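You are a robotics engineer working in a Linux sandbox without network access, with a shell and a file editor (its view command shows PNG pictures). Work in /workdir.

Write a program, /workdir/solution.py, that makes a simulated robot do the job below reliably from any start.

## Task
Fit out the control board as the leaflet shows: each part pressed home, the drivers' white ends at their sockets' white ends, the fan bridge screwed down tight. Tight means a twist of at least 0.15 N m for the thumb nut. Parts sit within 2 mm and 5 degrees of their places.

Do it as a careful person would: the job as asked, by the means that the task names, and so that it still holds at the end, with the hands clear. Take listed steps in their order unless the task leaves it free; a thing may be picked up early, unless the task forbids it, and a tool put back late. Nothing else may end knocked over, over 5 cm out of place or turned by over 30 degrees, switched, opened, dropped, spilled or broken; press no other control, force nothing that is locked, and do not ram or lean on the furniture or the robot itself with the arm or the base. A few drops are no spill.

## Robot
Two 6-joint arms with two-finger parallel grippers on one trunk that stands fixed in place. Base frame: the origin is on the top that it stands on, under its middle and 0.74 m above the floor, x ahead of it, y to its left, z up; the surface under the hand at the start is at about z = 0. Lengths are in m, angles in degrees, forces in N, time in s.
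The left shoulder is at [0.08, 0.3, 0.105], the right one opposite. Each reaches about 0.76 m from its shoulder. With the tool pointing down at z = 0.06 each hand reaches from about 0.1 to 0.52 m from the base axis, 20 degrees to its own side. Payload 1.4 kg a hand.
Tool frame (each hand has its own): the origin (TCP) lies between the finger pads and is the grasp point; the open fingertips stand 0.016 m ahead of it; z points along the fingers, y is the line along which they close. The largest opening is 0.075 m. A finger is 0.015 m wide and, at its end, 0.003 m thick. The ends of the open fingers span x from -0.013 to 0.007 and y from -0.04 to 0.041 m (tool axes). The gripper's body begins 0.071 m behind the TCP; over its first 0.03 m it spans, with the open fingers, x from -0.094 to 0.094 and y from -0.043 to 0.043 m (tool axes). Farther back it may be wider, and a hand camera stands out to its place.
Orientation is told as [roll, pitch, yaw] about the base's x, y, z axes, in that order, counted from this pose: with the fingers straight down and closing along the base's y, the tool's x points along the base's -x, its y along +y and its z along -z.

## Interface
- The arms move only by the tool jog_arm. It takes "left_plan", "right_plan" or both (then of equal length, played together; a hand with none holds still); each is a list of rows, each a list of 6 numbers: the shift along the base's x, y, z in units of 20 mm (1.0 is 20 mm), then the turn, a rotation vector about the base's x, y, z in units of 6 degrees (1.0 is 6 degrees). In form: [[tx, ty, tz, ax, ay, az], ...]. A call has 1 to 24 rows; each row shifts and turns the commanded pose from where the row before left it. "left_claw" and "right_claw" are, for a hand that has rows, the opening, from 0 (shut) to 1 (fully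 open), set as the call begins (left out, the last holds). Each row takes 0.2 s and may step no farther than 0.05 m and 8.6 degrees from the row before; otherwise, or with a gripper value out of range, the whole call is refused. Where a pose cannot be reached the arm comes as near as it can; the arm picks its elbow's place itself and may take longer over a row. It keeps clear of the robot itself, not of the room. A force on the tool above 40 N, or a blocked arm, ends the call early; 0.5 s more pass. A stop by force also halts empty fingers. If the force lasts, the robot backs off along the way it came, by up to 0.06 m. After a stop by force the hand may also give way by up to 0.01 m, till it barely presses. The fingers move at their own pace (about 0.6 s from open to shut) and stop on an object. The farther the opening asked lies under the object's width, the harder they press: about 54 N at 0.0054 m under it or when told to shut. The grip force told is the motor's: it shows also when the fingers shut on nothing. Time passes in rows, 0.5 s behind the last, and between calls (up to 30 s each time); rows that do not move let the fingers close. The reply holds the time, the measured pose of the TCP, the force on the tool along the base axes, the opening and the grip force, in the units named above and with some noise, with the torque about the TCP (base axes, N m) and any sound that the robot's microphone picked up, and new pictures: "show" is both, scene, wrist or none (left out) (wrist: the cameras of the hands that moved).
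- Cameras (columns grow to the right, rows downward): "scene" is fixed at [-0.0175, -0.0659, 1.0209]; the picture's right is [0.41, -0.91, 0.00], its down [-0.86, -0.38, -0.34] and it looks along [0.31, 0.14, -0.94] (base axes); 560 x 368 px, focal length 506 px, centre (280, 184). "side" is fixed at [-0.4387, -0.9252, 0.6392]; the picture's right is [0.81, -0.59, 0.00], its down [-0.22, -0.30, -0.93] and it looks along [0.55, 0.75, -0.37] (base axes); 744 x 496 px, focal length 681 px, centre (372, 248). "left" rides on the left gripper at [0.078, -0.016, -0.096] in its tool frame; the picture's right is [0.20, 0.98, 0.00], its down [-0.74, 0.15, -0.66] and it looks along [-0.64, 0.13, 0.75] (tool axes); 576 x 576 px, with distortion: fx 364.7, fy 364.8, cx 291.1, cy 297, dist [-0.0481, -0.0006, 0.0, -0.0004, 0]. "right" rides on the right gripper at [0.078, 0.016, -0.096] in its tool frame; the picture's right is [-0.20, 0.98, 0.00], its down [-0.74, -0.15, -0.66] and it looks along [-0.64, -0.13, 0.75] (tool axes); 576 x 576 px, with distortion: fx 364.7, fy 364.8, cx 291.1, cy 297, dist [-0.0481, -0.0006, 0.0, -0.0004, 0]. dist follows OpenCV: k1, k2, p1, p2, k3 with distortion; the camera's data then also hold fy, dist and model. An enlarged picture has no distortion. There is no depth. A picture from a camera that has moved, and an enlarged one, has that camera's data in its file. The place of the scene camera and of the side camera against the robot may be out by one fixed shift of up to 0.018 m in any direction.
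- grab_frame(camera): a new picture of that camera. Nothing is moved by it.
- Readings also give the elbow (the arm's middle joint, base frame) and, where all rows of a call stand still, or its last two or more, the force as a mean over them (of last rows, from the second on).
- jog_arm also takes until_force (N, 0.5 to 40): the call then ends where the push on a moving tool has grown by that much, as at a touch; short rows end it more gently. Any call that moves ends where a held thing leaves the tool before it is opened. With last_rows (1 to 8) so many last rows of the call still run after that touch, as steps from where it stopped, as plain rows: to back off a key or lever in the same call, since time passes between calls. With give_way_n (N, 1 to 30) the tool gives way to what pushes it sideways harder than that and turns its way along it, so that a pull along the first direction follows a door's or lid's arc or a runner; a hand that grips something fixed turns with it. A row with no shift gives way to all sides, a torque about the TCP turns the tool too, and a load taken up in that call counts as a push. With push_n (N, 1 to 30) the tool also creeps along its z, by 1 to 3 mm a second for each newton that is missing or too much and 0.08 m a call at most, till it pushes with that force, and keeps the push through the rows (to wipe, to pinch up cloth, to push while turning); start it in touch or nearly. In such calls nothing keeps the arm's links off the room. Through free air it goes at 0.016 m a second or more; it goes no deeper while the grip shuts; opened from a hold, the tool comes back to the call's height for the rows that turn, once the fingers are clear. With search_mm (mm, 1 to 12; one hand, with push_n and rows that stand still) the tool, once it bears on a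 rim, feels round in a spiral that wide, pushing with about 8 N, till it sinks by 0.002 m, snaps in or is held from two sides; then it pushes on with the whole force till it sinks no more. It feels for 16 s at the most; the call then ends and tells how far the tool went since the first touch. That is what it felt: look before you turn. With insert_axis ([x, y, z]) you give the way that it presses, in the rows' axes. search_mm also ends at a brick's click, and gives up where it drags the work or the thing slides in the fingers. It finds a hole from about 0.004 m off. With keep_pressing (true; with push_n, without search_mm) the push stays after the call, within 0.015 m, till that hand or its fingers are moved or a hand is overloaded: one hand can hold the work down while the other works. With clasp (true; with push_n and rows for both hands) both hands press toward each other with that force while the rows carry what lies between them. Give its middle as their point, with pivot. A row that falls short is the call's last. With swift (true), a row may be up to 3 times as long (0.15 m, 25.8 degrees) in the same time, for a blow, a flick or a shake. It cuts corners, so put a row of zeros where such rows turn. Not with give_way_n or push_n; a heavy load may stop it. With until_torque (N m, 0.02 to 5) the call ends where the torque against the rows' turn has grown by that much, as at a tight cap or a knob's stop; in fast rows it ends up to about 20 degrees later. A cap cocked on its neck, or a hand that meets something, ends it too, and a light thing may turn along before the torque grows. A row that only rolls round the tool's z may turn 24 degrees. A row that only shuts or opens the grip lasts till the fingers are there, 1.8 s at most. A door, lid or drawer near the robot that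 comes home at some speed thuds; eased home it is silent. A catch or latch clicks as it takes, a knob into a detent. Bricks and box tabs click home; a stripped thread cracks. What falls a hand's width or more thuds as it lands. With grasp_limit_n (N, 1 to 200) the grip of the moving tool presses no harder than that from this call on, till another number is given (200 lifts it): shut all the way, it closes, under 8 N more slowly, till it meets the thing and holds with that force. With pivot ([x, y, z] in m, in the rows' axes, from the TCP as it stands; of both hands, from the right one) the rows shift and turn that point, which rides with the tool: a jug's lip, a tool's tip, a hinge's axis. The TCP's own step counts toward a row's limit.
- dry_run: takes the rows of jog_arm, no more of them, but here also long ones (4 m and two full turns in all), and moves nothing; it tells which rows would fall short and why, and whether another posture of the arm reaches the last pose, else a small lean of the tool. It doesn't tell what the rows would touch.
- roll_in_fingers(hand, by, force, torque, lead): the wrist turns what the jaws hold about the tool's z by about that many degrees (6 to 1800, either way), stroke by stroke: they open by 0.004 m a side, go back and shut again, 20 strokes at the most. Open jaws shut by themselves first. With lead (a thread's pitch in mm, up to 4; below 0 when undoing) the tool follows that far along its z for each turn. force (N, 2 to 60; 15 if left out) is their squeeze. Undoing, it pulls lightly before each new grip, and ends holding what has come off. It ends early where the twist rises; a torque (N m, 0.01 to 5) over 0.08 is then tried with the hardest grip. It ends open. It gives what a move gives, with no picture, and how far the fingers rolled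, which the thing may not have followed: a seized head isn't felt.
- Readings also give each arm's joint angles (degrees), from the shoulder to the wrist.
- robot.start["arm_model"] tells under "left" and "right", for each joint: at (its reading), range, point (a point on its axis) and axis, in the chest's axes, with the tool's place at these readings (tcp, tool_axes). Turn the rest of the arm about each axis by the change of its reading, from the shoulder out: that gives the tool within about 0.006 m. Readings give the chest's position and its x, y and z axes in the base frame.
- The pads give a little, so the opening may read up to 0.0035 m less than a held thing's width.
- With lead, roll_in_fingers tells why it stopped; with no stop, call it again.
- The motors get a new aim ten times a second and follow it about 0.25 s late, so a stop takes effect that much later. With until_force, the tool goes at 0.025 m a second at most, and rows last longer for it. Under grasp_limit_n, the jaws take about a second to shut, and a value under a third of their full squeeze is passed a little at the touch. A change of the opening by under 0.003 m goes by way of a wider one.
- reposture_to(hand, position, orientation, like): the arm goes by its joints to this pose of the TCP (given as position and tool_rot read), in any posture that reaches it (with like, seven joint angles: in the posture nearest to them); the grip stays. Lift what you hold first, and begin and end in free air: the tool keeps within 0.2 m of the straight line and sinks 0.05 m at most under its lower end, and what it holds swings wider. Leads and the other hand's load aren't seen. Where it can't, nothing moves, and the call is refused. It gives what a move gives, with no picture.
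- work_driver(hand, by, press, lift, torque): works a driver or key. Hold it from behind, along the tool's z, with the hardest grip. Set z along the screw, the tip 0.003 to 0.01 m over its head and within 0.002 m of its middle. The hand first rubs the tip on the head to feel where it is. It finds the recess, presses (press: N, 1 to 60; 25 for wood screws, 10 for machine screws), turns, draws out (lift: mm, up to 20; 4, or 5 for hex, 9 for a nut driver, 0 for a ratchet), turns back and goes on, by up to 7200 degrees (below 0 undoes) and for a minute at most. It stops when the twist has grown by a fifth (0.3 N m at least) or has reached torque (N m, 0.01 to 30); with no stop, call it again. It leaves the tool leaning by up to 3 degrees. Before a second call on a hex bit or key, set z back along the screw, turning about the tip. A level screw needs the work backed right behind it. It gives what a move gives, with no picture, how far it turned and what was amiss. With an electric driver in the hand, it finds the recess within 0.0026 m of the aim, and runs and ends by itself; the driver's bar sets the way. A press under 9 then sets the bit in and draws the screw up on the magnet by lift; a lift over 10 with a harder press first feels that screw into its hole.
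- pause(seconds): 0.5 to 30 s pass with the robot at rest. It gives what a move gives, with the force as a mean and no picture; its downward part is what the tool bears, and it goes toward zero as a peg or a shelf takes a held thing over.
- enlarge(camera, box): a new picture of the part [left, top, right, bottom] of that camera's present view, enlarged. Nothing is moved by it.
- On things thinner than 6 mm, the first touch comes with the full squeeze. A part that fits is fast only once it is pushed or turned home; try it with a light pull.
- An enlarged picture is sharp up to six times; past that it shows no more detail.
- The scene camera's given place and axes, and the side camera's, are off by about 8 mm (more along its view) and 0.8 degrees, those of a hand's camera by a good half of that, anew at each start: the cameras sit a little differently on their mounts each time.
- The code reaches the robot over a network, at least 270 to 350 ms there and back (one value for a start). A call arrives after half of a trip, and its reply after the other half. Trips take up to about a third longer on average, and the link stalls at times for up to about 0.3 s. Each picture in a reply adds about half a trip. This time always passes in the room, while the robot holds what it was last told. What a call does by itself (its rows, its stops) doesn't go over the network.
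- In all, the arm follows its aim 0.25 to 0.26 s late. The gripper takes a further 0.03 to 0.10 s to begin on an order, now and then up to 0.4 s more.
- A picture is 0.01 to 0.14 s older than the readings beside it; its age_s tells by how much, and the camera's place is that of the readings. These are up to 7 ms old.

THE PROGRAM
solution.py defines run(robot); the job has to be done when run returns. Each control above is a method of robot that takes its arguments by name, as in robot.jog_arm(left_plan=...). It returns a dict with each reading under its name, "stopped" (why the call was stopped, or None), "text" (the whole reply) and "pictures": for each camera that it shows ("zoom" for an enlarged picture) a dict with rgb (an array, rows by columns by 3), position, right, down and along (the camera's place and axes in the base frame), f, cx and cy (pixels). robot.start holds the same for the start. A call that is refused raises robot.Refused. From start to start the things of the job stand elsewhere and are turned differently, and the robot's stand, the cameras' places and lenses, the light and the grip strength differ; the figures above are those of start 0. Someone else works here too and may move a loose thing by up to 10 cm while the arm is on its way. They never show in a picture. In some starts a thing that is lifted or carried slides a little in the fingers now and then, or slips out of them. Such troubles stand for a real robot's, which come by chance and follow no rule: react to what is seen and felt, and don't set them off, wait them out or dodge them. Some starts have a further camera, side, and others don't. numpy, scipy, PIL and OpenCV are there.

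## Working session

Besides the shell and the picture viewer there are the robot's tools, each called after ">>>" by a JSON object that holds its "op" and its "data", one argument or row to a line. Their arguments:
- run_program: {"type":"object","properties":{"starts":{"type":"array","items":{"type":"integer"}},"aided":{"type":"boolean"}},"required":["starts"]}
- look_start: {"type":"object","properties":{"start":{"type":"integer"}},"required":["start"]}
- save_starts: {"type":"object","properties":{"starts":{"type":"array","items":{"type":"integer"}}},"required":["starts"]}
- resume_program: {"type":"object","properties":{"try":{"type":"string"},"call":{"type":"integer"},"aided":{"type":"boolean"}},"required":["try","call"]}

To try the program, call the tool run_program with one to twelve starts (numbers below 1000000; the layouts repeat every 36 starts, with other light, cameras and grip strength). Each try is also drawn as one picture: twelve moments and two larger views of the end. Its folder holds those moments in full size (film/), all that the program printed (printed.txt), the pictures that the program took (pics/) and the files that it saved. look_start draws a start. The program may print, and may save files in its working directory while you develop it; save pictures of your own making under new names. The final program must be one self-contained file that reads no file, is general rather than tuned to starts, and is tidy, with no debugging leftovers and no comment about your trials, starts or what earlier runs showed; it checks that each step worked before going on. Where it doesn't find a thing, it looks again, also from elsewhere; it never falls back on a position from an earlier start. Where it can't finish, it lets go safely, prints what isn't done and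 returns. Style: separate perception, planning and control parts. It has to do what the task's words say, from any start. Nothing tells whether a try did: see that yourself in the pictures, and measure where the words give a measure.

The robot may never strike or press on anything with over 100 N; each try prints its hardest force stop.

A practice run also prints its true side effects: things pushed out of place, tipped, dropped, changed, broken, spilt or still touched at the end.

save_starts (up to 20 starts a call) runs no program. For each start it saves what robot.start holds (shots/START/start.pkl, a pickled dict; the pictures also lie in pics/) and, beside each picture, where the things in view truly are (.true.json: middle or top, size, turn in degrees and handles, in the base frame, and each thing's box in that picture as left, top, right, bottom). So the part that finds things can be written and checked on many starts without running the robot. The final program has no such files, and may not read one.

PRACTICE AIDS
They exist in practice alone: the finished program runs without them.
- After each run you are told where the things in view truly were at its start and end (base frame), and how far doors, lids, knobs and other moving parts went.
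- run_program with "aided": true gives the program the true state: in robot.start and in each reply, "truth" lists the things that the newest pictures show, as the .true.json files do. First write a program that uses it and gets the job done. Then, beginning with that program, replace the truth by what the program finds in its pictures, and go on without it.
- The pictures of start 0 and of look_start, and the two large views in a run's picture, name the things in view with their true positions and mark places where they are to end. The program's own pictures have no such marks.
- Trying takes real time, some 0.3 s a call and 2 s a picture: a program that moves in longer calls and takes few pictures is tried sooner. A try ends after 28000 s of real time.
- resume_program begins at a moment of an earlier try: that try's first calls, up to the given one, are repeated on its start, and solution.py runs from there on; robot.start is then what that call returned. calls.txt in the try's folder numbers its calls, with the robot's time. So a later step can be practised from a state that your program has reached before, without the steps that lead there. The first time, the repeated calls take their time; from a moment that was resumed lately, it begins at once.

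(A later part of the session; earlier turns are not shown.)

```bash
cd /workdir; cat src/50_space.py src/55_grasps.py
```

```text
# ======================================================================================
# Planning: free space, routes and viewpoints
# ======================================================================================

DOWN = np.diag([-1.0, 1.0, -1.0])


def box_between(where, lo, hi):
    """A box is the pose of its middle and its half sizes."""
    return where @ pose((np.asarray(lo) + hi) / 2), (np.asarray(hi, float) - lo) / 2


def bounding_boxes(shape, where):
    return [box_between(where, shape.lo.min(0), shape.hi.max(0))]


def solid_boxes(shape, where):
    return [box_between(where, lo, hi) for lo, hi in zip(shape.lo, shape.hi) if hi[2] - lo[2] > 1.5]


def box_blockers(boxes):
    return [(Shape([block(0, 0, 2 * half[0], 2 * half[1], -half[2], half[2], "black")]), where) for where, half in boxes]


def box_gaps(points, radii, boxes, within):
    """For each set of spheres, the least distance to each box (`within` at most)."""
    gaps = np.full((len(points), len(boxes)), float(within))
    flat = points.reshape(-1, 3)
    owner, radii = np.repeat(np.arange(len(points)), points.shape[1]), np.tile(radii, len(points))
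    low = np.flatnonzero(flat[:, 2] - radii < 50 + within)
    sets = [(flat[rows], owner[rows], radii[rows], flat[rows].T.copy()) for rows in (low, slice(None))]
    for k, (where, half) in enumerate(boxes):
        middle, extent = where[:3, 3], np.abs(where[:3, :3]) @ half + within
        spots, owners, sizes, axes = sets[int(middle[2] + extent[2] > 50 + within)]
        near = np.flatnonzero(np.abs(axes[0] - middle[0]) < extent[0] + sizes)
        near = near[(np.abs(spots[near, 1:] - middle[1:]) < extent[1:] + sizes[near, None]).all(1)]
        beyond = np.abs((spots[near] - middle) @ where[:3, :3]) - half
        distance = np.linalg.norm(np.maximum(beyond, 0), axis=1) + np.minimum(beyond.max(1), 0)
        np.minimum.at(gaps[:, k], owners[near], distance - sizes[near])
    return gaps


def finger_points(opening, shut_to):
    """Points on the outer faces of the open fingers and on the edges of their inner faces when shut."""
    points = []
    for z in (16, 14.5, 11, 7, 3, -2, -8, -15, -23, -32, -41, -52, -69):
        back, front, inner, outer = (np.interp(-z, -FINGER[:, 0], column) for column in FINGER.T[1:])
        across = np.linspace(back, front, int((front - back) / (3.5 + 0.14 * (16 - z))) + 2)
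        for side in (-1, 1):
            points += [(x, side * (opening / 2 + outer), z) for x in across]
            points += [(x, side * (shut_to / 2 + inner), z) for x in (back, front)]
    return points


class Reach:
    """Where one arm can go, and how close it then comes to the things around; it shuns joints that gave trouble."""

    def __init__(self, model, terrain):
        self.model, self.kinematics, self.terrain, self.shunned = model, model.kinematics, terrain, []
        self.side = np.sign(self.kinematics.base[1])

    def hand(self, opening, shut_to=None, load=None):
        """Spheres in the tool's frame that cover the hand, and a load (shape, pose) in it."""
        points = finger_points(opening, opening if shut_to is None else shut_to)
        points += [(x, y, z) for x in (-94, -69, -44, -19, 6) for y in (-45, -22, 0, 22, 45) for z in (-69, -90)]
        points += list(apply(self.model.told_mount, list(itertools.product((-11, 0, 11), (-11, 0, 11), (0, -14, -28)))))
        points = np.array(points)
        radii = 0.03 * np.maximum(np.linalg.norm(points - (0, 0, 10), axis=1) - 20, 0)
        extra = [(-44, 0, -115, 34), (-44, 0, -140, 34), (10, 0, -135, 10), (35, 0, -128, 10), (60, 0, -120, 10)]
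        if load is not None:
            shape, where = load
            lo, hi = shape.lo.min(0), shape.hi.max(0)
            grid = itertools.product(*(np.linspace(a, b, int((b - a) / 14) + 2) for a, b in zip(lo, hi)))
            extra += [(*point, 0.5) for point in apply(where, list(grid))]
        return np.r_[np.c_[points, radii], extra]

    def limbs(self, tools):
        return apply(self.model.foot, self.kinematics.limbs(inv(self.model.foot) @ tools))

    def gaps(self, tools, hand, boxes, within):
        """Distances of hand and arm to each box, the terrain, the arm itself and the table, for a stack of tool poses."""
        points = np.einsum("kij,nj->kni", tools[:, :3, :3], hand[:, :3]) + tools[:, None, :3, 3]
        limbs = self.limbs(tools)
        forearm = [limbs[:, 1] + share * (limbs[:, 2] - limbs[:, 1]) for share in (0.3, 0.55, 0.8)]
        arm = np.concatenate([limbs[:, 1:], np.stack(forearm, 1)], 1)
        spheres, radii = np.concatenate([points, arm], 1), np.r_[hand[:, 3], 50, 46, 40, 42, 36, 36, 36]
        table = (spheres[..., 2] - radii).min(1)
        upper = limbs[:, 1] - limbs[:, 0]
        from_shoulder = points[:, ::4] - limbs[:, :1]
        share = np.clip(np.einsum("kni,ki->kn", from_shoulder, upper) / self.kinematics.upper ** 2, 0, 1)
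        own = (np.linalg.norm(from_shoulder - share[..., None] * upper[:, None], axis=2) - hand[::4, 3] - 38).min(1)
        terrain = (self.terrain.gaps(spheres) - radii).min(1)
        return np.minimum(np.c_[box_gaps(spheres, radii, boxes, within), terrain, own, table], within)

    def joint_costs(self, tools):
        joints = self.model.rough_joints(tools)
        margin = self.kinematics.margin(joints)
        shunned = sum(3.5 * (np.abs(joints - q).max(-1) < 12) for q in self.shunned)
        return np.where(margin > 2.5, (np.maximum(9 - margin, 0) / 6) ** 2 + shunned, np.inf)

    def sway(self, tools):
        """A cost for fine work with the elbow so straight that the arm sways."""
        return np.nan_to_num(np.maximum(72 - self.model.rough_joints(tools)[:, 2], 0) / 12) ** 2

    def blind(self, tools, point, boxes):
        """For each tool pose, whether a box stands between the camera and a point."""
        sights = unit((tools @ self.model.mount)[:, :3, 3] - point)
        along = point + sights[:, None] * np.arange(20, 90, 6)[:, None]
        return box_gaps(along, np.full(along.shape[1], 3.0), boxes, 1.0).min(1, initial=1) < 0

    def costs(self, tools, hand, boxes, lift=0.0, comfort=6.0, table=True):
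        """How awkward each tool pose is, with a straight lift from it: 0 in open space, infinite where it can't be had."""
        costs = self.joint_costs(tools) + np.minimum(self.joint_costs(pose(EZ * lift) @ tools), 12)
        for rows in np.array_split(np.flatnonzero(np.isfinite(costs)), np.isfinite(costs).sum() // 400 + 1):
            if len(rows):
                gaps = self.gaps(tools[rows], hand, boxes, comfort)[:, :None if table else -1]
                costs[rows] += np.where(gaps.min(1) > 0.2, 2 * np.sum((1 - gaps / comfort) ** 2, axis=1), np.inf)
        return costs

    def limb_boxes(self, q, girth):
        limbs = self.limbs(self.model.tool(q))
        return [box_between(pose(a, rot_between(EZ, b - a)), np.full(3, -girth), girth + EZ * np.linalg.norm(b - a))
                for a, b in zip(limbs[:-1], limbs[1:])]

    def bulk(self, q):
        """Boxes round the arm as it stands, for the other arm to keep clear of."""
        tool = self.model.tool(q)
        hand = [box_between(tool, (-100, -65, -150), (15, 65, 16)), box_between(tool, (0, -40, -140), (115, 40, -80))]
        return hand + self.limb_boxes(q, 45)

    def lifted(self, q, shift):
        """Joints with the tool shifted, as nearly as the arm can."""
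        moved = self.kinematics.joints(shifted(self.kinematics.forward(q), shift))
        return np.clip(q if np.isnan(moved).any() else moved, *(self.kinematics.range + (1.5, -1.5)).T)

    def ways(self, start, goal, hand):
        """Ways from joints to joints: straight, then raised and drawn in more and more, then by detours."""
        steps = int(max(np.abs(goal - start).max() / 6, 2)) + 1
        swell = np.sin(np.linspace(0, np.pi, steps))[:, None]
        chance = np.random.default_rng(0)
        plain = [(np.zeros(6), *option) for option in sorted(itertools.product((0, 50, 110), (0, 48, 66, 100, 160)), key=sum)]
        detours = [(chance.normal(0, 8 + k / 4, 6), 0, 66) for k in range(60)]
        for bulge, inward, level in plain + detours:
            way = [start]
            for q, share in zip(np.linspace(start, goal, steps) + swell * bulge, np.minimum(2 * swell, 1)):
                tool = self.model.tool(q)
                lowest = (apply(tool, hand[:, :3])[:, 2] - hand[:, 3]).min()
                outward = unit((tool[:3, 3] - self.kinematics.base) * (1, 1, 0))
                way.append(self.lifted(q, EZ * max(level - lowest, 0) - outward * inward * share))
            yield np.array(way + [goal])

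    def route(self, start, goal, hand, boxes, margin=14.0):
        """The first way that keeps the margin, or else the clearest that will do."""
        best = (4 - margin, None)
        for way in self.ways(start, goal, hand):
            tools = np.array([self.model.tool(q) for q in resample(way, self.kinematics, 0.35)])
            gaps = self.gaps(tools, hand, boxes, margin).min(1)
            run = np.r_[0, np.cumsum(np.linalg.norm(np.diff(tools[:, :3, 3], axis=0), axis=1))]
            wanted = np.minimum(margin, np.minimum(gaps[0] + 0.2 * run, gaps[-1] + 0.2 * (run[-1] - run)) - 1)
            slack = np.nan_to_num(gaps - wanted, nan=-99).min()
            if slack >= 0:
                return way
            best = max(best, (slack, way), key=lambda option: option[0])
        return best[1]

    def viewpoints(self, target, distances, boxes, margin=20.0, sight=(0.0, -0.33, 1.0)):
        """Tool poses from which the camera has a free sight of a point, and the directions of sight."""
        turns = itertools.product(range(-40, 50, 10), (-30, -15, 0, 15, 30), range(-180, 180, 20))
        rotations = Rotation.from_euler("yxz", list(turns), degrees=True).as_matrix() @ DOWN
        ray = self.model.mount[:3, :3] @ unit(np.array(sight))
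        rotations = rotations[(rotations @ ray)[:, 2] < -0.6]
        tools = np.tile(np.eye(4), (len(distances), len(rotations), 1, 1))
        tools[..., :3, :3] = rotations
        for row, distance in zip(tools, distances):
            row[:, :3, 3] = target - rotations @ (self.model.mount[:3, 3] + ray * distance)
        tools = tools.reshape(-1, 4, 4)
        tools = tools[self.joint_costs(tools) < 0.3]
        tools = tools[self.gaps(tools, self.hand(FULL_OPENING)[::2], boxes, margin).min(1) >= margin]
        sights = tools[:, :3, :3] @ ray
        along = target - sights[:, None] * np.arange(24, min(distances), 10)[:, None]
        apart = box_gaps(target[None, None], np.zeros(1), boxes, 9.0)[0] > 2
        free = (box_gaps(along, np.full(along.shape[1], 8.0), boxes, 1.0)[:, apart] > 0).all(1)
        return tools[free], sights[free]


def resample(way, kinematics, pace=1.0, ease=False):
    """Joint angles along a way, a row's step apart at most; with `ease`, gentler at both ends."""
    dense = np.concatenate([np.linspace(a, b, int(np.abs(b - a).max() / 2) + 1, endpoint=False)
                            for a, b in zip(way[:-1], way[1:])] + [way[-1:]])
    tools = [kinematics.forward(q) for q in dense]
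    sizes = [max(np.divide(pose_gap(a, b), (40, 7.5)).max(), 1e-6) for a, b in zip(tools[:-1], tools[1:])]
    run = np.r_[0, np.cumsum(np.maximum(sizes, np.abs(np.diff(dense, axis=0)).max(1) / 10))] / pace
    count = int(np.ceil(run[-1])) + 2 * ease
    speeds = np.minimum(1.0, 0.35 * np.minimum(np.arange(count), np.arange(count)[::-1]) + 0.3) if ease else np.ones(count)
    marks = np.r_[0, np.cumsum(speeds)] / speeds.sum() * run[-1]
    return np.column_stack([np.interp(marks, run, column) for column in dense.T])


# ======================================================================================
# Planning: grasps, and setting a part down to grasp it anew
# ======================================================================================

SPARE_OPENING, RELEASE_OPENING = 11.0, 5.0
SET_DOWN_COST = 8.0
STROKE_STEP = 6


@dataclass
class Grasps:
    """Tool poses in a part's frame; those of one `family` differ by a shift only."""
    poses: np.ndarray
    widths: np.ndarray
    costs: np.ndarray
    family: np.ndarray


def beside_finger(points, places, margin):
    """Which points, shifted to each place (x, z) in the tool's frame, lie within a finger's outline."""
    x, z = points[:, 0] + places[:, :1], points[:, 2] + places[:, 1:]
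    back, front = (np.interp(-z, -FINGER[:, 0], FINGER[:, k]) for k in (1, 2))
    return (z < 16 + margin) & (z > -6) & (x > back - margin) & (x < front + margin)


@lru_cache(maxsize=None)
def grasps_of(kind):
    rows, flips = [], (0,) if 180 in kind.turns else (0, 180)
    for family, ((heading, width, length, bottom, top), flip, lean) in enumerate(itertools.product(kind.holds, flips, kind.leans)):
        places = np.array(list(itertools.product(np.arange(-12, 7, 2.0), np.arange(0, 19, min(1.5, (top - bottom) / 6)))))
        closing = rot(EZ * (heading + flip)) @ EX
        approach = rot(closing * lean) @ -EZ
        R = np.column_stack([np.cross(closing, approach), closing, approach])
        grid = np.array(list(itertools.product(np.linspace(-0.47, 0.47, 15) * length, np.linspace(-0.47, 0.47, 15) * (top - bottom))))
        face = np.outer(grid[:, 0], np.cross(EZ, closing)) + np.outer(grid[:, 1], EZ)
        wider = kind.shape.corners[np.abs(kind.shape.corners @ closing) > width / 2 + 1] - EZ * (top + bottom) / 2
        on_pad, in_the_way = beside_finger(face @ R, places, -0.5), beside_finger(wider @ R, places, 1.5).any(1)
        share = on_pad.mean(1) + 1e-6
        askew = np.abs(on_pad @ grid[:, 0]) / (share * len(grid))
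        costs = (45 / (share * length * (top - bottom))) ** 2 + (askew / 4) ** 2 + 2.0 * (1 - share) ** 2
        costs += (min(abs(lean), 60) / 60) ** 2 + ((places[:, 1] - 9) / 14) ** 2 + 99 * in_the_way
        for k in np.flatnonzero(costs < min(costs.min() + 2.8, 30)):
            origin = EZ * (top + bottom) / 2 - R @ (places[k, 0], 0, places[k, 1])
            rows.append((pose(origin, R), width, costs[k], family))
    return Grasps(*(np.array(column) for column in zip(*rows)))


def grasp_costs(reach, grasps, where, boxes, spare, lift, among=True):
    """The cost of each grasp (or of those among them) on a part that has this pose and is to be lifted so high."""
    costs = np.full(len(grasps.poses), np.inf)
    wanted = among & np.isfinite(floor_costs(grasps, where))
    for width in np.unique(grasps.widths[wanted]):
        rows = np.flatnonzero(wanted & (grasps.widths == width))
        costs[rows] = reach.costs(where @ grasps.poses[rows], reach.hand(width + spare, width), boxes, lift)
    return costs


def floor_costs(grasps, where):
    """The part of each grasp's cost that comes from the table alone, roughly."""
    x, y, z, margin = np.array([(-6.3, 5, 15.5, 0), (6.2, 5, 15, 0), (-94, 28, -52, 3), (-94, 45, -90, 4),
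                                (86, 27, -89, 3), (104, 27, -110, 4)]).T
    up = (where @ grasps.poses)[:, 2, :, None]
    gaps = (up[:, 0] * x - np.abs(up[:, 1]) * (y + grasps.widths[:, None] / 2) + up[:, 2] * z + up[:, 3] - margin).min(1)
    return np.where(gaps > 0.2, 2 * np.maximum(1 - gaps / 6, 0) ** 2, np.inf)


def way_out(kind, where, board):
    """The level shift that frees a part which is caught under the printed board; zero if it isn't caught."""
    corners, lo, hi = apply(inv(board) @ where, kind.shape.corners), BOARD.lo[0, :2], BOARD.hi[0, :2]
    if not np.any((corners[:, 2] < -3) & np.all((corners[:, :2] > lo - 1) & (corners[:, :2] < hi + 1), axis=1)):
        return np.zeros(3)
    lengths = np.r_[hi - corners[:, :2].min(0), corners[:, :2].max(0) - lo]
    return board[:3, :3] @ (EX, EY, -EX, -EY)[lengths.argmin()] * (lengths.min() + 6)


def resting_pose(kind, spot, up, heading):
    R = rot(EZ * heading) @ rot_between(up, EZ)
    middle = R @ kind.shape.centre
    return pose((spot[0] - middle[0], spot[1] - middle[1], -(kind.shape.corners @ R[2]).min()), R)


def slanted(kind, up, where):
    """An axis of rest, leaned toward the one that is up now by no more than lets the part tip the rest of the way."""
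    aside = where[2, :3] - up * (up @ where[2, :3])
    corners = kind.shape.corners - kind.shape.centre
    height = -(corners @ up).min()
    foot = -(corners[corners @ up < 0.7 - height] @ unit(aside)).min()
    return unit(up + aside * np.clip(0.5 * foot / height, 0, 0.18))


@dataclass
class Move:
    """One arm takes a part from the source and leaves it at the target; `cost` counts later moves too."""
    cost: float
    arm: int
    grasp: np.ndarray
    width: float
    spare: float
    source: np.ndarray
    target: np.ndarray
    final: bool


class MovePlanner:
    """Finds the next move of a part toward its place; `boxes` holds the obstacles for each arm."""

    def __init__(self, reaches, kind, boxes, board, spots, spare):
        self.reaches, self.kind, self.boxes, self.board = reaches, kind, boxes, board
        self.grasps, self.spots, self.spare = grasps_of(kind), spots, spare

    def best_turns(self, where, cost_of):
        """For each arm and grasp, the least cost over the part's like poses, and the pose that has it."""
        poses = like_poses(self.kind, where)
        costs = np.array([[cost_of(reach, boxes, each) for reach, boxes in zip(self.reaches, self.boxes)] for each in poses])
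        return costs.min(0), poses[costs.argmin(0)]

    def taking(self, where):
        slide = way_out(self.kind, where, self.board)

        def cost_of(reach, boxes, source):
            costs = grasp_costs(reach, self.grasps, source, boxes, self.spare, 12)
            for share in (0.33, 0.67, 1) if slide.any() else ():
                costs += np.minimum(grasp_costs(reach, self.grasps, shifted(source, share * slide), boxes, 0, 12, costs < np.inf), 30) / 3
            rows = np.flatnonzero(costs < np.inf)
            tools = source @ self.grasps.poses[rows]
            costs[rows] += 5 * reach.blind(pose(30 * EZ) @ tools, apply(source, self.kind.shape.centre), boxes)
            costs[rows] += np.minimum(reach.sway(tools), 12) * slide.any()
            return costs
        return self.best_turns(where, cost_of)

    def seating(self, seat):
        def cost_of(reach, boxes, goal):
            home = grasp_costs(reach, self.grasps, goal, boxes, RELEASE_OPENING, self.kind.pins + 4)
            partly = grasp_costs(reach, self.grasps, shifted(goal, EZ * (self.kind.pins - 4)), boxes, RELEASE_OPENING, 8, np.isinf(home))
            return np.minimum(home, partly + 4) + np.minimum(reach.sway(goal @ self.grasps.poses), 5)
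        return self.best_turns(seat, cost_of)

    def cheapest(self, table, sources, target, final):
        arm, grasp = np.unravel_index(table.argmin(), table.shape)
        return Move(float(table[arm, grasp]) + SET_DOWN_COST * (not final), arm, self.grasps.poses[grasp], self.grasps.widths[grasp],
                    self.spare, sources[arm, grasp], target[arm, grasp] if final else target, final)

    def through(self, values, sources, rests):
        """The cheapest way to each resting pose, given what each arm's grasps have cost so far."""
        moves = []
        for up in rests:
            poses = np.array([resting_pose(self.kind, spot, up, heading) for spot in self.spots for heading in range(0, 360, 20)])
            costs = np.full((len(poses),) + values.shape, np.inf, np.float32)
            for arm, (reach, boxes) in enumerate(zip(self.reaches, self.boxes)):
                total = values[arm] + self.grasps.costs + floor_costs(self.grasps, poses[0])
                order = np.argsort(total)[:np.isfinite(total).sum()]
                chosen = order[np.unique(self.grasps.family[order], return_index=True)[1]]
                for width in np.unique(self.grasps.widths[chosen]):
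                    rows = chosen[self.grasps.widths[chosen] == width]
                    tools = (poses[:, None] @ self.grasps.poses[rows]).reshape(-1, 4, 4)
                    found = reach.costs(tools, reach.hand(width + SPARE_OPENING)[::-3], boxes, 25, comfort=16, table=False)
                    costs[:, arm, rows] = found.reshape(len(poses), -1) + total[rows]
            moves += [self.cheapest(table, sources, where, False) for where, table in zip(poses, costs)]
        return moves

    def aside(self, where, slant=0.0):
        """The best move that sets the part down elsewhere, or None; set down on a slant, it tips the rest of the way."""
        rests = [unit(up + slant * where[2, :3]) for up in self.kind.rests] + [-EZ] * int(where[2, 2] < -0.9)
        moves = self.through(*self.taking(where), rests) if self.spots else []
        return min((move for move in moves if move.cost < np.inf), key=lambda move: move.cost - 12 * move.target[2, 2], default=None)

    def toward(self, where, seat, tried):
        """The first move of the cheapest plan of up to three moves, or None; it shuns rests that were tried."""
        kind, (taking, sources), (seating, goals) = self.kind, self.taking(where), self.seating(seat)
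        best = self.cheapest(taking + self.grasps.costs + seating, sources, goals, True)
        if best.cost > 1.5 * SET_DOWN_COST and self.spots:
            firsts = [replace(first, cost=first.cost + 5 * sum(up @ first.target[2, :3] > 0.8 for up in tried))
                      for first in self.through(taking, sources, [slanted(kind, up, where) for up in kind.rests])]
            lasts = self.through(seating, goals, kind.rests)
            onward = [last.cost - SET_DOWN_COST for last in lasts]
            best = min([best] + [replace(first, cost=first.cost + rest) for first, rest in zip(firsts, onward)], key=lambda move: move.cost)
            for first, last in sorted(zip(firsts, lasts), key=lambda pair: pair[0].cost)[:30:3]:
                if best.cost > max(first.cost + 1.5 * SET_DOWN_COST, 3.5 * SET_DOWN_COST):
                    seconds = self.through(*self.taking(last.target), [slanted(kind, kind.rests[0], last.target)])
                    rest = min(second.cost + rest for second, rest in zip(seconds, onward))
                    best = min(best, replace(first, cost=first.cost + rest), key=lambda move: move.cost)
        return best if best.cost < np.inf else None


def plan_stroke(reach, seat, boxes):
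    """The longest clockwise run of tool poses round a nut that stands on its stud, and its worth."""
    runs = []
    for lean in range(-18, 19, 6):
        grasp = pose(EZ * 16, rot(EY * lean) @ DOWN) @ pose(EZ * -7)
        ring = np.array([seat @ pose(rotation=rot(-EZ * turn)) @ grasp for turn in range(0, 720, STROKE_STEP)])
        blocked = reach.costs(ring, reach.hand(NUT.holds[0][1] + SPARE_OPENING), boxes, NUT.pins) > 1.2
        runs += [(len(run) * STROKE_STEP - 4 * abs(lean), run[1:]) for run in np.split(ring, np.flatnonzero(blocked))]
    return max(runs, key=lambda run: run[0])


def free_spots(boxes, terrain, near, radius, count=4):
    """Places on the table with most room round them, some way apart, where a part of this radius can lie."""
    grid = np.array(list(itertools.product(range(130, 460, 15), range(-330, 331, 15), [2.0])))
    room = np.minimum(box_gaps(grid[:, None], np.zeros(1), boxes, radius + 90).min(1), terrain.gaps(grid))
    worth = np.where(room > radius + 16, room - 0.1 * np.linalg.norm(grid - near, axis=1), -np.inf)
    spots = []
    while len(spots) < count and worth.max() > -np.inf:
        spots.append(grid[worth.argmax()])
        worth[np.linalg.norm(grid - spots[-1], axis=1) < 85] = -np.inf
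    return spots
```

```bash
cd /workdir; cat src/60_control.py src/80_job.py
```

```text
# ======================================================================================
# Control: the arms
# ======================================================================================

class Setback(Exception):
    """A step did not go as planned and has to be tried afresh."""


def tool_pose(position, angles):
    """The pose of a tool that is given in the robot's terms."""
    return pose(np.array(position) * 1000, Rotation.from_euler("xyz", angles, degrees=True).as_matrix() @ DOWN)


class Arm:
    """One arm: its readings, its command, and moves that allow for the friction in its joints."""
    ROW = np.array([20.0, 20.0, 20.0, 6.0, 6.0, 6.0])
    GRAIN = np.array([0.1, 0.1, 0.1, 0.01, 0.01, 0.01])  # the robot rounds each row to this
    PLAY = np.array([0.15, 0.05, 0.05, 0.05, 0.05, 0.05])
    FRICTION = np.array([0.42, 0.74, 0.62, 0.42, 0.5, 0.42])
    STEP_ERROR = np.array([0.15, 0.2, 0.18, 0.1, 0.1, 0.1])
    STIFFNESS = np.array([80.0, 80.0, 80.0, 40.0, 10.0, 10.0])  # N m per radian

    def __init__(self, robot, side, terrain):
        self.robot, self.side = robot, side
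        start = robot.start
        self.lens = start["pictures"][side]
        self.kinematics = Kinematics(start["arm_model"][side], np.array(start["chest position"]))
        self.model = ArmModel(self.kinematics, inv(self.told_tool(start)) @ camera_pose(self.lens))
        self.reach = Reach(self.model, terrain)
        self.q, self.play, self.trim = self.kinematics.joints(self.told_tool(start)), np.zeros(6), np.eye(4)
        self.aim, self.command, self.in_step = self.q, self.told_tool(start), False
        self.lead = {-1: -self.FRICTION, 1: self.FRICTION.copy()}
        self.load, self.held, self.gripped = None, np.eye(4), 0.0  # the part in the fingers, its pose there, their gap
        self.take(start)

    # Readings

    def told_tool(self, reply):
        return tool_pose(reply[self.side + "_position"], reply[self.side + "_tool_rot"])

    def note(self, told_tool):
        q = self.kinematics.joints(told_tool)
        self.play, self.q = np.clip(self.play + (q - self.q) / self.PLAY, -1, 1), q

    def take(self, reply):
        self.note(self.told_tool(reply))
        self.gap, self.torque = reply[self.side + "_finger_gap"] * 1000, reply[self.side + "_torque"]
        return reply

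    @property
    def tool(self):
        return self.trim @ self.model.tool(self.q, self.play)

    @property
    def carried(self):
        return self.tool @ self.held

    @property
    def lag(self):
        """How far the tool is held back from its command."""
        return pose_gap(self.command, self.kinematics.forward(self.q))[0]

    def joints_for(self, tool):
        """Joints for a tool pose, leaned as little as it takes to reach it."""
        axis = unit(np.cross(EZ, tool[:3, 3] - self.kinematics.base))
        for lean in sorted(np.arange(-20, 20.5, 1.0), key=abs):
            q = self.model.joints(inv(self.trim) @ pose(tool[:3, 3], rot(axis * lean) @ tool[:3, :3]), self.play)
            margins = np.minimum(q - self.kinematics.range[:, 0], self.kinematics.range[:, 1] - q)
            if np.all(margins > (-3, 0.8, 6, 0.8, -3, -3)):
                return q
        raise Setback(f"the {self.side} arm can't reach there")

    def view(self, point=None, radius=0.0):
        """A picture of the whole field of the hand's camera, or enlarged round a point."""
        box = np.array([0, 0, 576, 576])
        if point is not None:
            local = apply(inv(self.tool @ self.model.mount), point)
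            half = np.clip(self.lens["f"] * radius / local[2], 48, 288)
            slopes = local[:2] / local[2]
            middle = self.lens["f"] * slopes * (1 - 0.048 * slopes @ slopes) + (self.lens["cx"], self.lens["cy"])
            box = np.tile(np.round(np.clip(middle, half, 576 - half) - half), 2) + np.repeat([0, np.floor(2 * half)], 2)
        picture = self.robot.enlarge(camera=self.side, box=[int(v) for v in np.clip(box, 0, 576)])["pictures"]["zoom"]
        self.note(camera_pose(picture) @ inv(self.model.told_mount))
        return View(picture, self.tool @ self.model.mount)

    def blockers(self):
        """What of the hand stands in its camera's way."""
        return [(gripper_shape(round(self.gap)), self.tool)] + ([(self.load.kind.shape, self.carried)] if self.load else [])

    # Commands

    def call(self, control, **arguments):
        try:
            return self.take(getattr(self.robot, control)(**arguments))
        except self.robot.Refused as refusal:
            raise Setback(f"the {self.side} arm refused: {refusal}") from None

    def jog(self, path, opening=None):
        """Commands the joints along a path, a row or more for each point of it."""
        path = [self.aim, *np.clip(path, self.kinematics.range[:, 0] + 0.3, self.kinematics.range[:, 1] - 0.3)]
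        path = np.concatenate([resample(np.array(pair), self.kinematics, 1.12)[1:] for pair in zip(path[:-1], path[1:])])
        claw = {} if opening is None else {self.side + "_claw": float(np.clip(opening / FULL_OPENING, 0, 1))}
        for first in range(0, len(path), 24):
            command, rows = self.command, []
            for aim in path[first:first + 24]:
                step = np.round(difference(self.kinematics.forward(aim), command) / self.GRAIN) * self.GRAIN
                command = nudged(command, step)
                rows.append((step / self.ROW).tolist())
            reply = self.call("jog_arm", **{self.side + "_plan": rows}, **claw)
            self.aim, self.command = aim, command
            if reply["stopped"] or "out of reach" in reply["text"]:
                self.aim, self.command, self.in_step = self.q, self.told_tool(reply), False
                raise Setback(f"the {self.side} arm stopped early: {reply['stopped'] or 'out of reach'}")
        return reply

    def restart(self):
        """Goes by the joints to where it stands; after that the command is exactly known again."""
        q = np.clip(self.q, self.kinematics.range[:, 0] + 2, self.kinematics.range[:, 1] - 2)
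        tool = self.kinematics.forward(q)
        position = (tool[:3, 3] / 1000).round(4).tolist()
        angles = Rotation.from_matrix(tool[:3, :3] @ DOWN).as_euler("xyz", degrees=True).round(1).tolist()
        self.in_step = True
        self.call("reposture_to", hand=self.side, position=position, orientation=angles, like=np.insert(q, 2, 0.0).tolist())
        self.aim, self.command = q, tool_pose(position, angles)

    def slack(self):
        """The command's lead on the joints at which they have no urge either way."""
        return (self.lead[1] + self.lead[-1]) / 2

    def bearing(self, force, point):
        """The command's lead on the joints with which a point of the tool exerts this force."""
        levers = np.degrees(self.kinematics.jacobian(self.q, point)[:3]) / 1000
        return np.degrees(force @ levers / self.STIFFNESS)

    def follow(self, way, pace=1.0, opening=None, dwell=2, bearing=0.0):
        """Moves along joint waypoints, leading each joint by its friction and by any bearing."""
        path = resample(np.array(way), self.kinematics, pace, ease=np.abs(way[-1] - way[0]).max() > 3) + bearing
        ways, leads = np.zeros(6), []
        for move in np.diff(path, axis=0):
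            ways = np.where(np.abs(move) > 0.02, np.sign(move), ways)
            leads.append(np.select([ways > 0, ways < 0], [self.lead[1], self.lead[-1]], self.slack()))
        commands = path[1:] + leads
        self.jog([*commands, *[commands[-1]] * dwell, path[-1] + self.slack()], opening)

    def glide(self, tool, pace=0.3):
        """Moves the tool along a straight line."""
        start = self.tool
        step = difference(tool, start)
        count = int(np.linalg.norm(step[:3]) / 10) + 1
        self.follow([self.q] + [self.joints_for(nudged(start, step * (k + 1) / count)) for k in range(count)], pace)

    def rise(self, shift, pace=0.3):
        """Shifts the tool as nearly as the arm can."""
        self.follow([self.q] + [self.reach.lifted(self.q, shift * share) for share in (0.25, 0.5, 0.75, 1)], pace, dwell=1)

    def nudge(self, step):
        """Turns the joints by small amounts, and learns from how far they went."""
        before = self.q
        self.follow([before, before + step])
        for joint in np.flatnonzero(np.abs(step) > 0.02):
            way = int(np.sign(step[joint]))
            lead = self.lead[way][joint] + np.clip(0.4 * (before[joint] + step[joint] - self.q[joint]), -0.1, 0.1)
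            self.lead[way][joint] = way * np.clip(way * lead, 0.35 * self.FRICTION[joint], 1.7 * self.FRICTION[joint])

    def settle(self, tool, tolerance, point=(0, 0, 0), rounds=5):
        """Brings a point of the tool to its goal with as few and as light joints as will do; tells if it is there."""
        tolerance = np.asarray(tolerance, float)
        for remaining in range(rounds, -1, -1):
            now = self.tool @ pose(point)
            error = difference(tool @ pose(point), now) / tolerance
            if np.abs(error).max() <= 1 or not remaining:
                return np.abs(error).max() <= 1
            J = self.kinematics.jacobian(self.q + self.model.errors[:6], now[:3, 3]) / tolerance[:, None]
            options = []
            for used in itertools.product((0.0, 1.0), repeat=6):
                A = J * used
                step = np.linalg.solve(A.T @ A + 0.01 * np.eye(6), A.T @ error)
                options.append((np.sum((error - A @ step) ** 2) + np.sum((A * self.STEP_ERROR) ** 2) + 1e6 * (not any(used)), step))
            self.nudge(min(options, key=lambda option: option[0])[1])

    def raised(self, tool, height):
        """The pose from which the shoulder alone brings the tool down by this height to the one given."""
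        q = self.joints_for(tool)
        q[1] += height / self.kinematics.jacobian(q, tool[:3, 3])[2, 1]
        return self.trim @ self.model.tool(q, self.play)

    def lower(self, level):
        """Lowers the tool to a level, or till it rests lightly on something, by the shoulder alone."""
        rate = self.kinematics.jacobian(self.q, self.tool[:3, 3])[2, 1]
        command, way = self.q + self.slack(), -np.sign(rate)
        command[1] = self.q[1] + way * 0.7 * self.FRICTION[1]
        for attempt in range(4):
            above, before = self.tool[2, 3] - level, self.q[1]
            if above < 0.5:
                break
            command[1] -= 0.9 * min(above, 2.5 if attempt else np.inf) / rate
            self.jog([*np.linspace(self.aim, command, int(above / 2.5) + 2)[1:], command])
            if way * (command[1] - self.q[1]) > self.FRICTION[1] + 0.6 and abs(self.q[1] - before) < 0.15 + (not attempt) * 9:
                break

    def push(self, force, point):
        """Bears down on a point with so many newtons; tells whether a part was heard to snap home."""
        command = self.q + self.slack() + self.bearing(-EZ * force, point)
        return "snap" in self.jog([(self.aim + command) / 2, command, command, command])["text"]

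    def relax(self):
        """Lets go of any push."""
        self.jog(np.linspace(self.aim, self.q + self.slack(), 4)[1:])

    def grip(self, opening):
        self.jog([self.q + self.slack()] * 3, opening)


class Trunk:
    """Both arms; it takes them through free air."""

    def __init__(self, robot, bench):
        self.bench = bench
        self.arms = [Arm(robot, side, bench.terrain) for side in ("left", "right")]
        self.body = [box_between(pose(), (-55, -55, 0), (55, 55, 95)), box_between(pose((0, 0, 60), rot(EY * -19)), (-25, -25, 0), (20, 25, 600)),
                     box_between(pose(), (-150, -260, 0), (0, 260, 150))]
        for arm in self.arms:
            foot = pose((*arm.kinematics.base[:2], 0))
            self.body += [box_between(foot, (-45, -45, 0), (55, 45, 140)), box_between(foot, (-40, -103, 0), (40, 103, 6))]

    def other(self, arm):
        return self.arms[arm is self.arms[0]]

    def nearest(self, point):
        """The arms, first the one that suits a point best."""
        return sorted(self.arms, key=lambda arm: 70 * self.is_parked(arm) - 2 * arm.reach.side * point[1])

    def parking(self, arm):
        return arm.kinematics.joints(pose((270, 420 * arm.reach.side, 170), rot(EZ * 25 * arm.reach.side) @ DOWN))

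    def is_parked(self, arm):
        return np.abs(arm.q - self.parking(arm)).max() < 5

    def boxes(self, arm, without=(), parked=True):
        """Everything besides the terrain that this arm has to keep clear of."""
        other = self.other(arm)
        return self.bench.boxes([*without, arm.load]) + self.body + other.reach.bulk(self.parking(other) if parked else other.q)

    def park(self, arm):
        if not self.is_parked(arm):
            self.move(arm, self.parking(arm))

    def travel(self, arm, goal, opening=None):
        """Takes an arm to these joints, after the other has got out of the way."""
        self.park(self.other(arm))
        self.move(arm, goal, opening)

    def move(self, arm, goal, opening=None):
        hand = arm.reach.hand(max(arm.gap, opening or 0), load=arm.load and (arm.load.kind.shape, arm.held))
        try:
            if not arm.in_step:
                arm.restart()
            way = arm.reach.route(arm.q, goal, hand, self.boxes(arm, parked=False))
            if way is None:
                raise Setback(f"no clear way for the {arm.side} arm")
            arm.trim = np.eye(4)
            arm.follow(way, 0.8 if arm.load else 1.0, opening, dwell=1)
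            if arm.lag > 25:
                arm.relax()
                raise Setback(f"the {arm.side} arm was held back")
        except Setback:
            arm.reach.shunned.append(goal)
            raise


# ======================================================================================
# The job
# ======================================================================================

def stands_in(part, seat):
    """Whether a part has entered its place."""
    offset = offset_from(part.kind, part.pose, seat)
    return np.hypot(*offset[:2]) < 3.5 and offset[2] < part.kind.pins + 0.5 and np.linalg.norm(offset[3:]) < 27


def is_seated(offset):
    return offset is not None and np.hypot(*offset[:2]) < 1.9 and abs(offset[2]) < 1.4 and np.linalg.norm(offset[3:5]) < 4


class Job:
    def __init__(self, robot):
        self.bench = Bench()
        self.trunk = Trunk(robot, self.bench)
        self.eyes = Eyes(self.trunk)
        self.hands = Hands(self.eyes)
        self.undone = [name for step in STEPS for name, _, _ in step]

    def carry_out(self):
        """Does the leaflet's steps in their order, up to one that can't be done."""
        self.eyes.calibrate()
        self.eyes.survey()
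        for step in STEPS:
            for name, kind, place in 2 * step:
                if name in self.undone and self.fit(name, kind, self.bench.board @ pose(place)):
                    self.undone.remove(name)
            if any(name in self.undone for name, _, _ in step):
                return

    def fit(self, name, kind, seat):
        """Brings a part of this kind home, move by move; tells whether that worked."""
        part = None
        for arm in self.trunk.arms:
            arm.reach.shunned.clear()
        for _ in range(12):
            try:
                while self.bench.last_seen:
                    lost, near = self.bench.last_seen.popitem()
                    self.eyes.survey(near, [lost])
                if not self.bench.loose(kind):
                    self.eyes.survey(seat[:3, 3], [kind])
                if not self.bench.loose(kind):
                    print(f"{name}: no {kind.name} was found")
                    return False
                if part not in self.bench.loose(kind):
                    part = min(self.bench.loose(kind), key=lambda each: not stands_in(each, seat) and (
                        300 * each.setbacks + np.linalg.norm(each.middle - seat[:3, 3])))
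                if self.advance(part, seat):
                    part.home = True
                    return True
            except Setback as setback:
                print(f"{name}: {setback}; trying again")
                self.hands.recover()
                if part is not None:
                    part.setbacks, part = part.setbacks + 1, None
        return False

    def advance(self, part, seat):
        """Makes the next move of a part; tells whether it is home now."""
        self.eyes.inspect(part)
        if stands_in(part, seat) and part.kind is not BRIDGE and (part.kind is NUT or part.setbacks % 3 < 2):
            return self.finish(part, seat)
        others = [other for other in self.bench.loose() if other is not part]
        target = bounding_boxes(part.kind.shape, seat)
        hindering = [other for other in others if box_gaps(other.corners[None], np.zeros(len(other.corners)), target, 9).min() < 4]
        move = None if hindering else self.plan(part, lambda planner: planner.toward(part.pose, seat, part.rests))
        if move is None and not hindering and part.pose[2, 2] < 0.9:
            move = self.plan(part, lambda planner: planner.aside(part.pose, 0.45))
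        if move is None:
            self.make_room(hindering or others, part, seat)
            return False
        arm = self.hands.pick(part, move)
        if not move.final:
            part.rests += (move.target[2, :3],)
            self.hands.set_down(arm, move.target)
            return False
        snapped = self.hands.insert(arm, seat)
        self.hands.let_go(arm, RELEASE_OPENING)
        offset = self.eyes.check_seat(arm, part, seat)
        if is_seated(offset) and (snapped or part.kind is BRIDGE):
            return True
        if offset is None or part.kind is BRIDGE or not stands_in(part, seat):
            raise Setback(f"the {part.kind.name} does not sit in its place")
        return self.finish(part, seat)

    def plan(self, part, wanted):
        """The move that a planner gives for a part, with the fingers opened less if there is no other way."""
        boxes = [self.trunk.boxes(arm, [part]) for arm in self.trunk.arms]
        spots = free_spots(boxes[0], self.bench.terrain, part.middle, part.kind.shape.reach)
        for spare in (SPARE_OPENING, RELEASE_OPENING):
            move = wanted(MovePlanner([arm.reach for arm in self.trunk.arms], part.kind, boxes, self.bench.board, spots, spare))
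            if move is not None:
                return move
        return None

    def make_room(self, others, part, seat):
        """Sets aside the loose part that lies nearest to a part or to its place."""
        def distance(other):
            return min(np.linalg.norm(other.middle - point) for point in (part.middle, seat[:3, 3])) - other.kind.shape.reach

        for other in sorted(others, key=distance):
            if distance(other) < 45 + part.kind.shape.reach:
                self.eyes.inspect(other)
                move = self.plan(other, lambda planner: planner.aside(other.pose))
                if move is not None:
                    return self.hands.set_down(self.hands.pick(other, move), move.target)
        raise Setback(f"there is no way to take the {part.kind.name}")

    def finish(self, part, seat):
        """Gets a part home that already stands in its place."""
        if part.kind is NUT:
            self.hands.screw_down(part, seat)
            return True
        arm, tool = self.hands.hover(part, seat)
        offset = self.eyes.check_seat(arm, part, seat)
        for _ in range(2):
            if offset is None or not stands_in(part, seat):
                break
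            self.hands.press(arm, part, tool)
            offset = self.eyes.check_seat(arm, part, seat)
            if is_seated(offset):
                return True
        raise Setback(f"the {part.kind.name} did not go home")


def run(robot):
    job = Job(robot)
    try:
        job.carry_out()
    except Setback as setback:
        print(f"Stopped: {setback}")
    finally:
        job.hands.recover()
        for arm in job.trunk.arms:
            with suppress(Setback):
                job.trunk.park(arm)
        print("Not done: " + ", ".join(job.undone) if job.undone else "The board is fitted out.")
```

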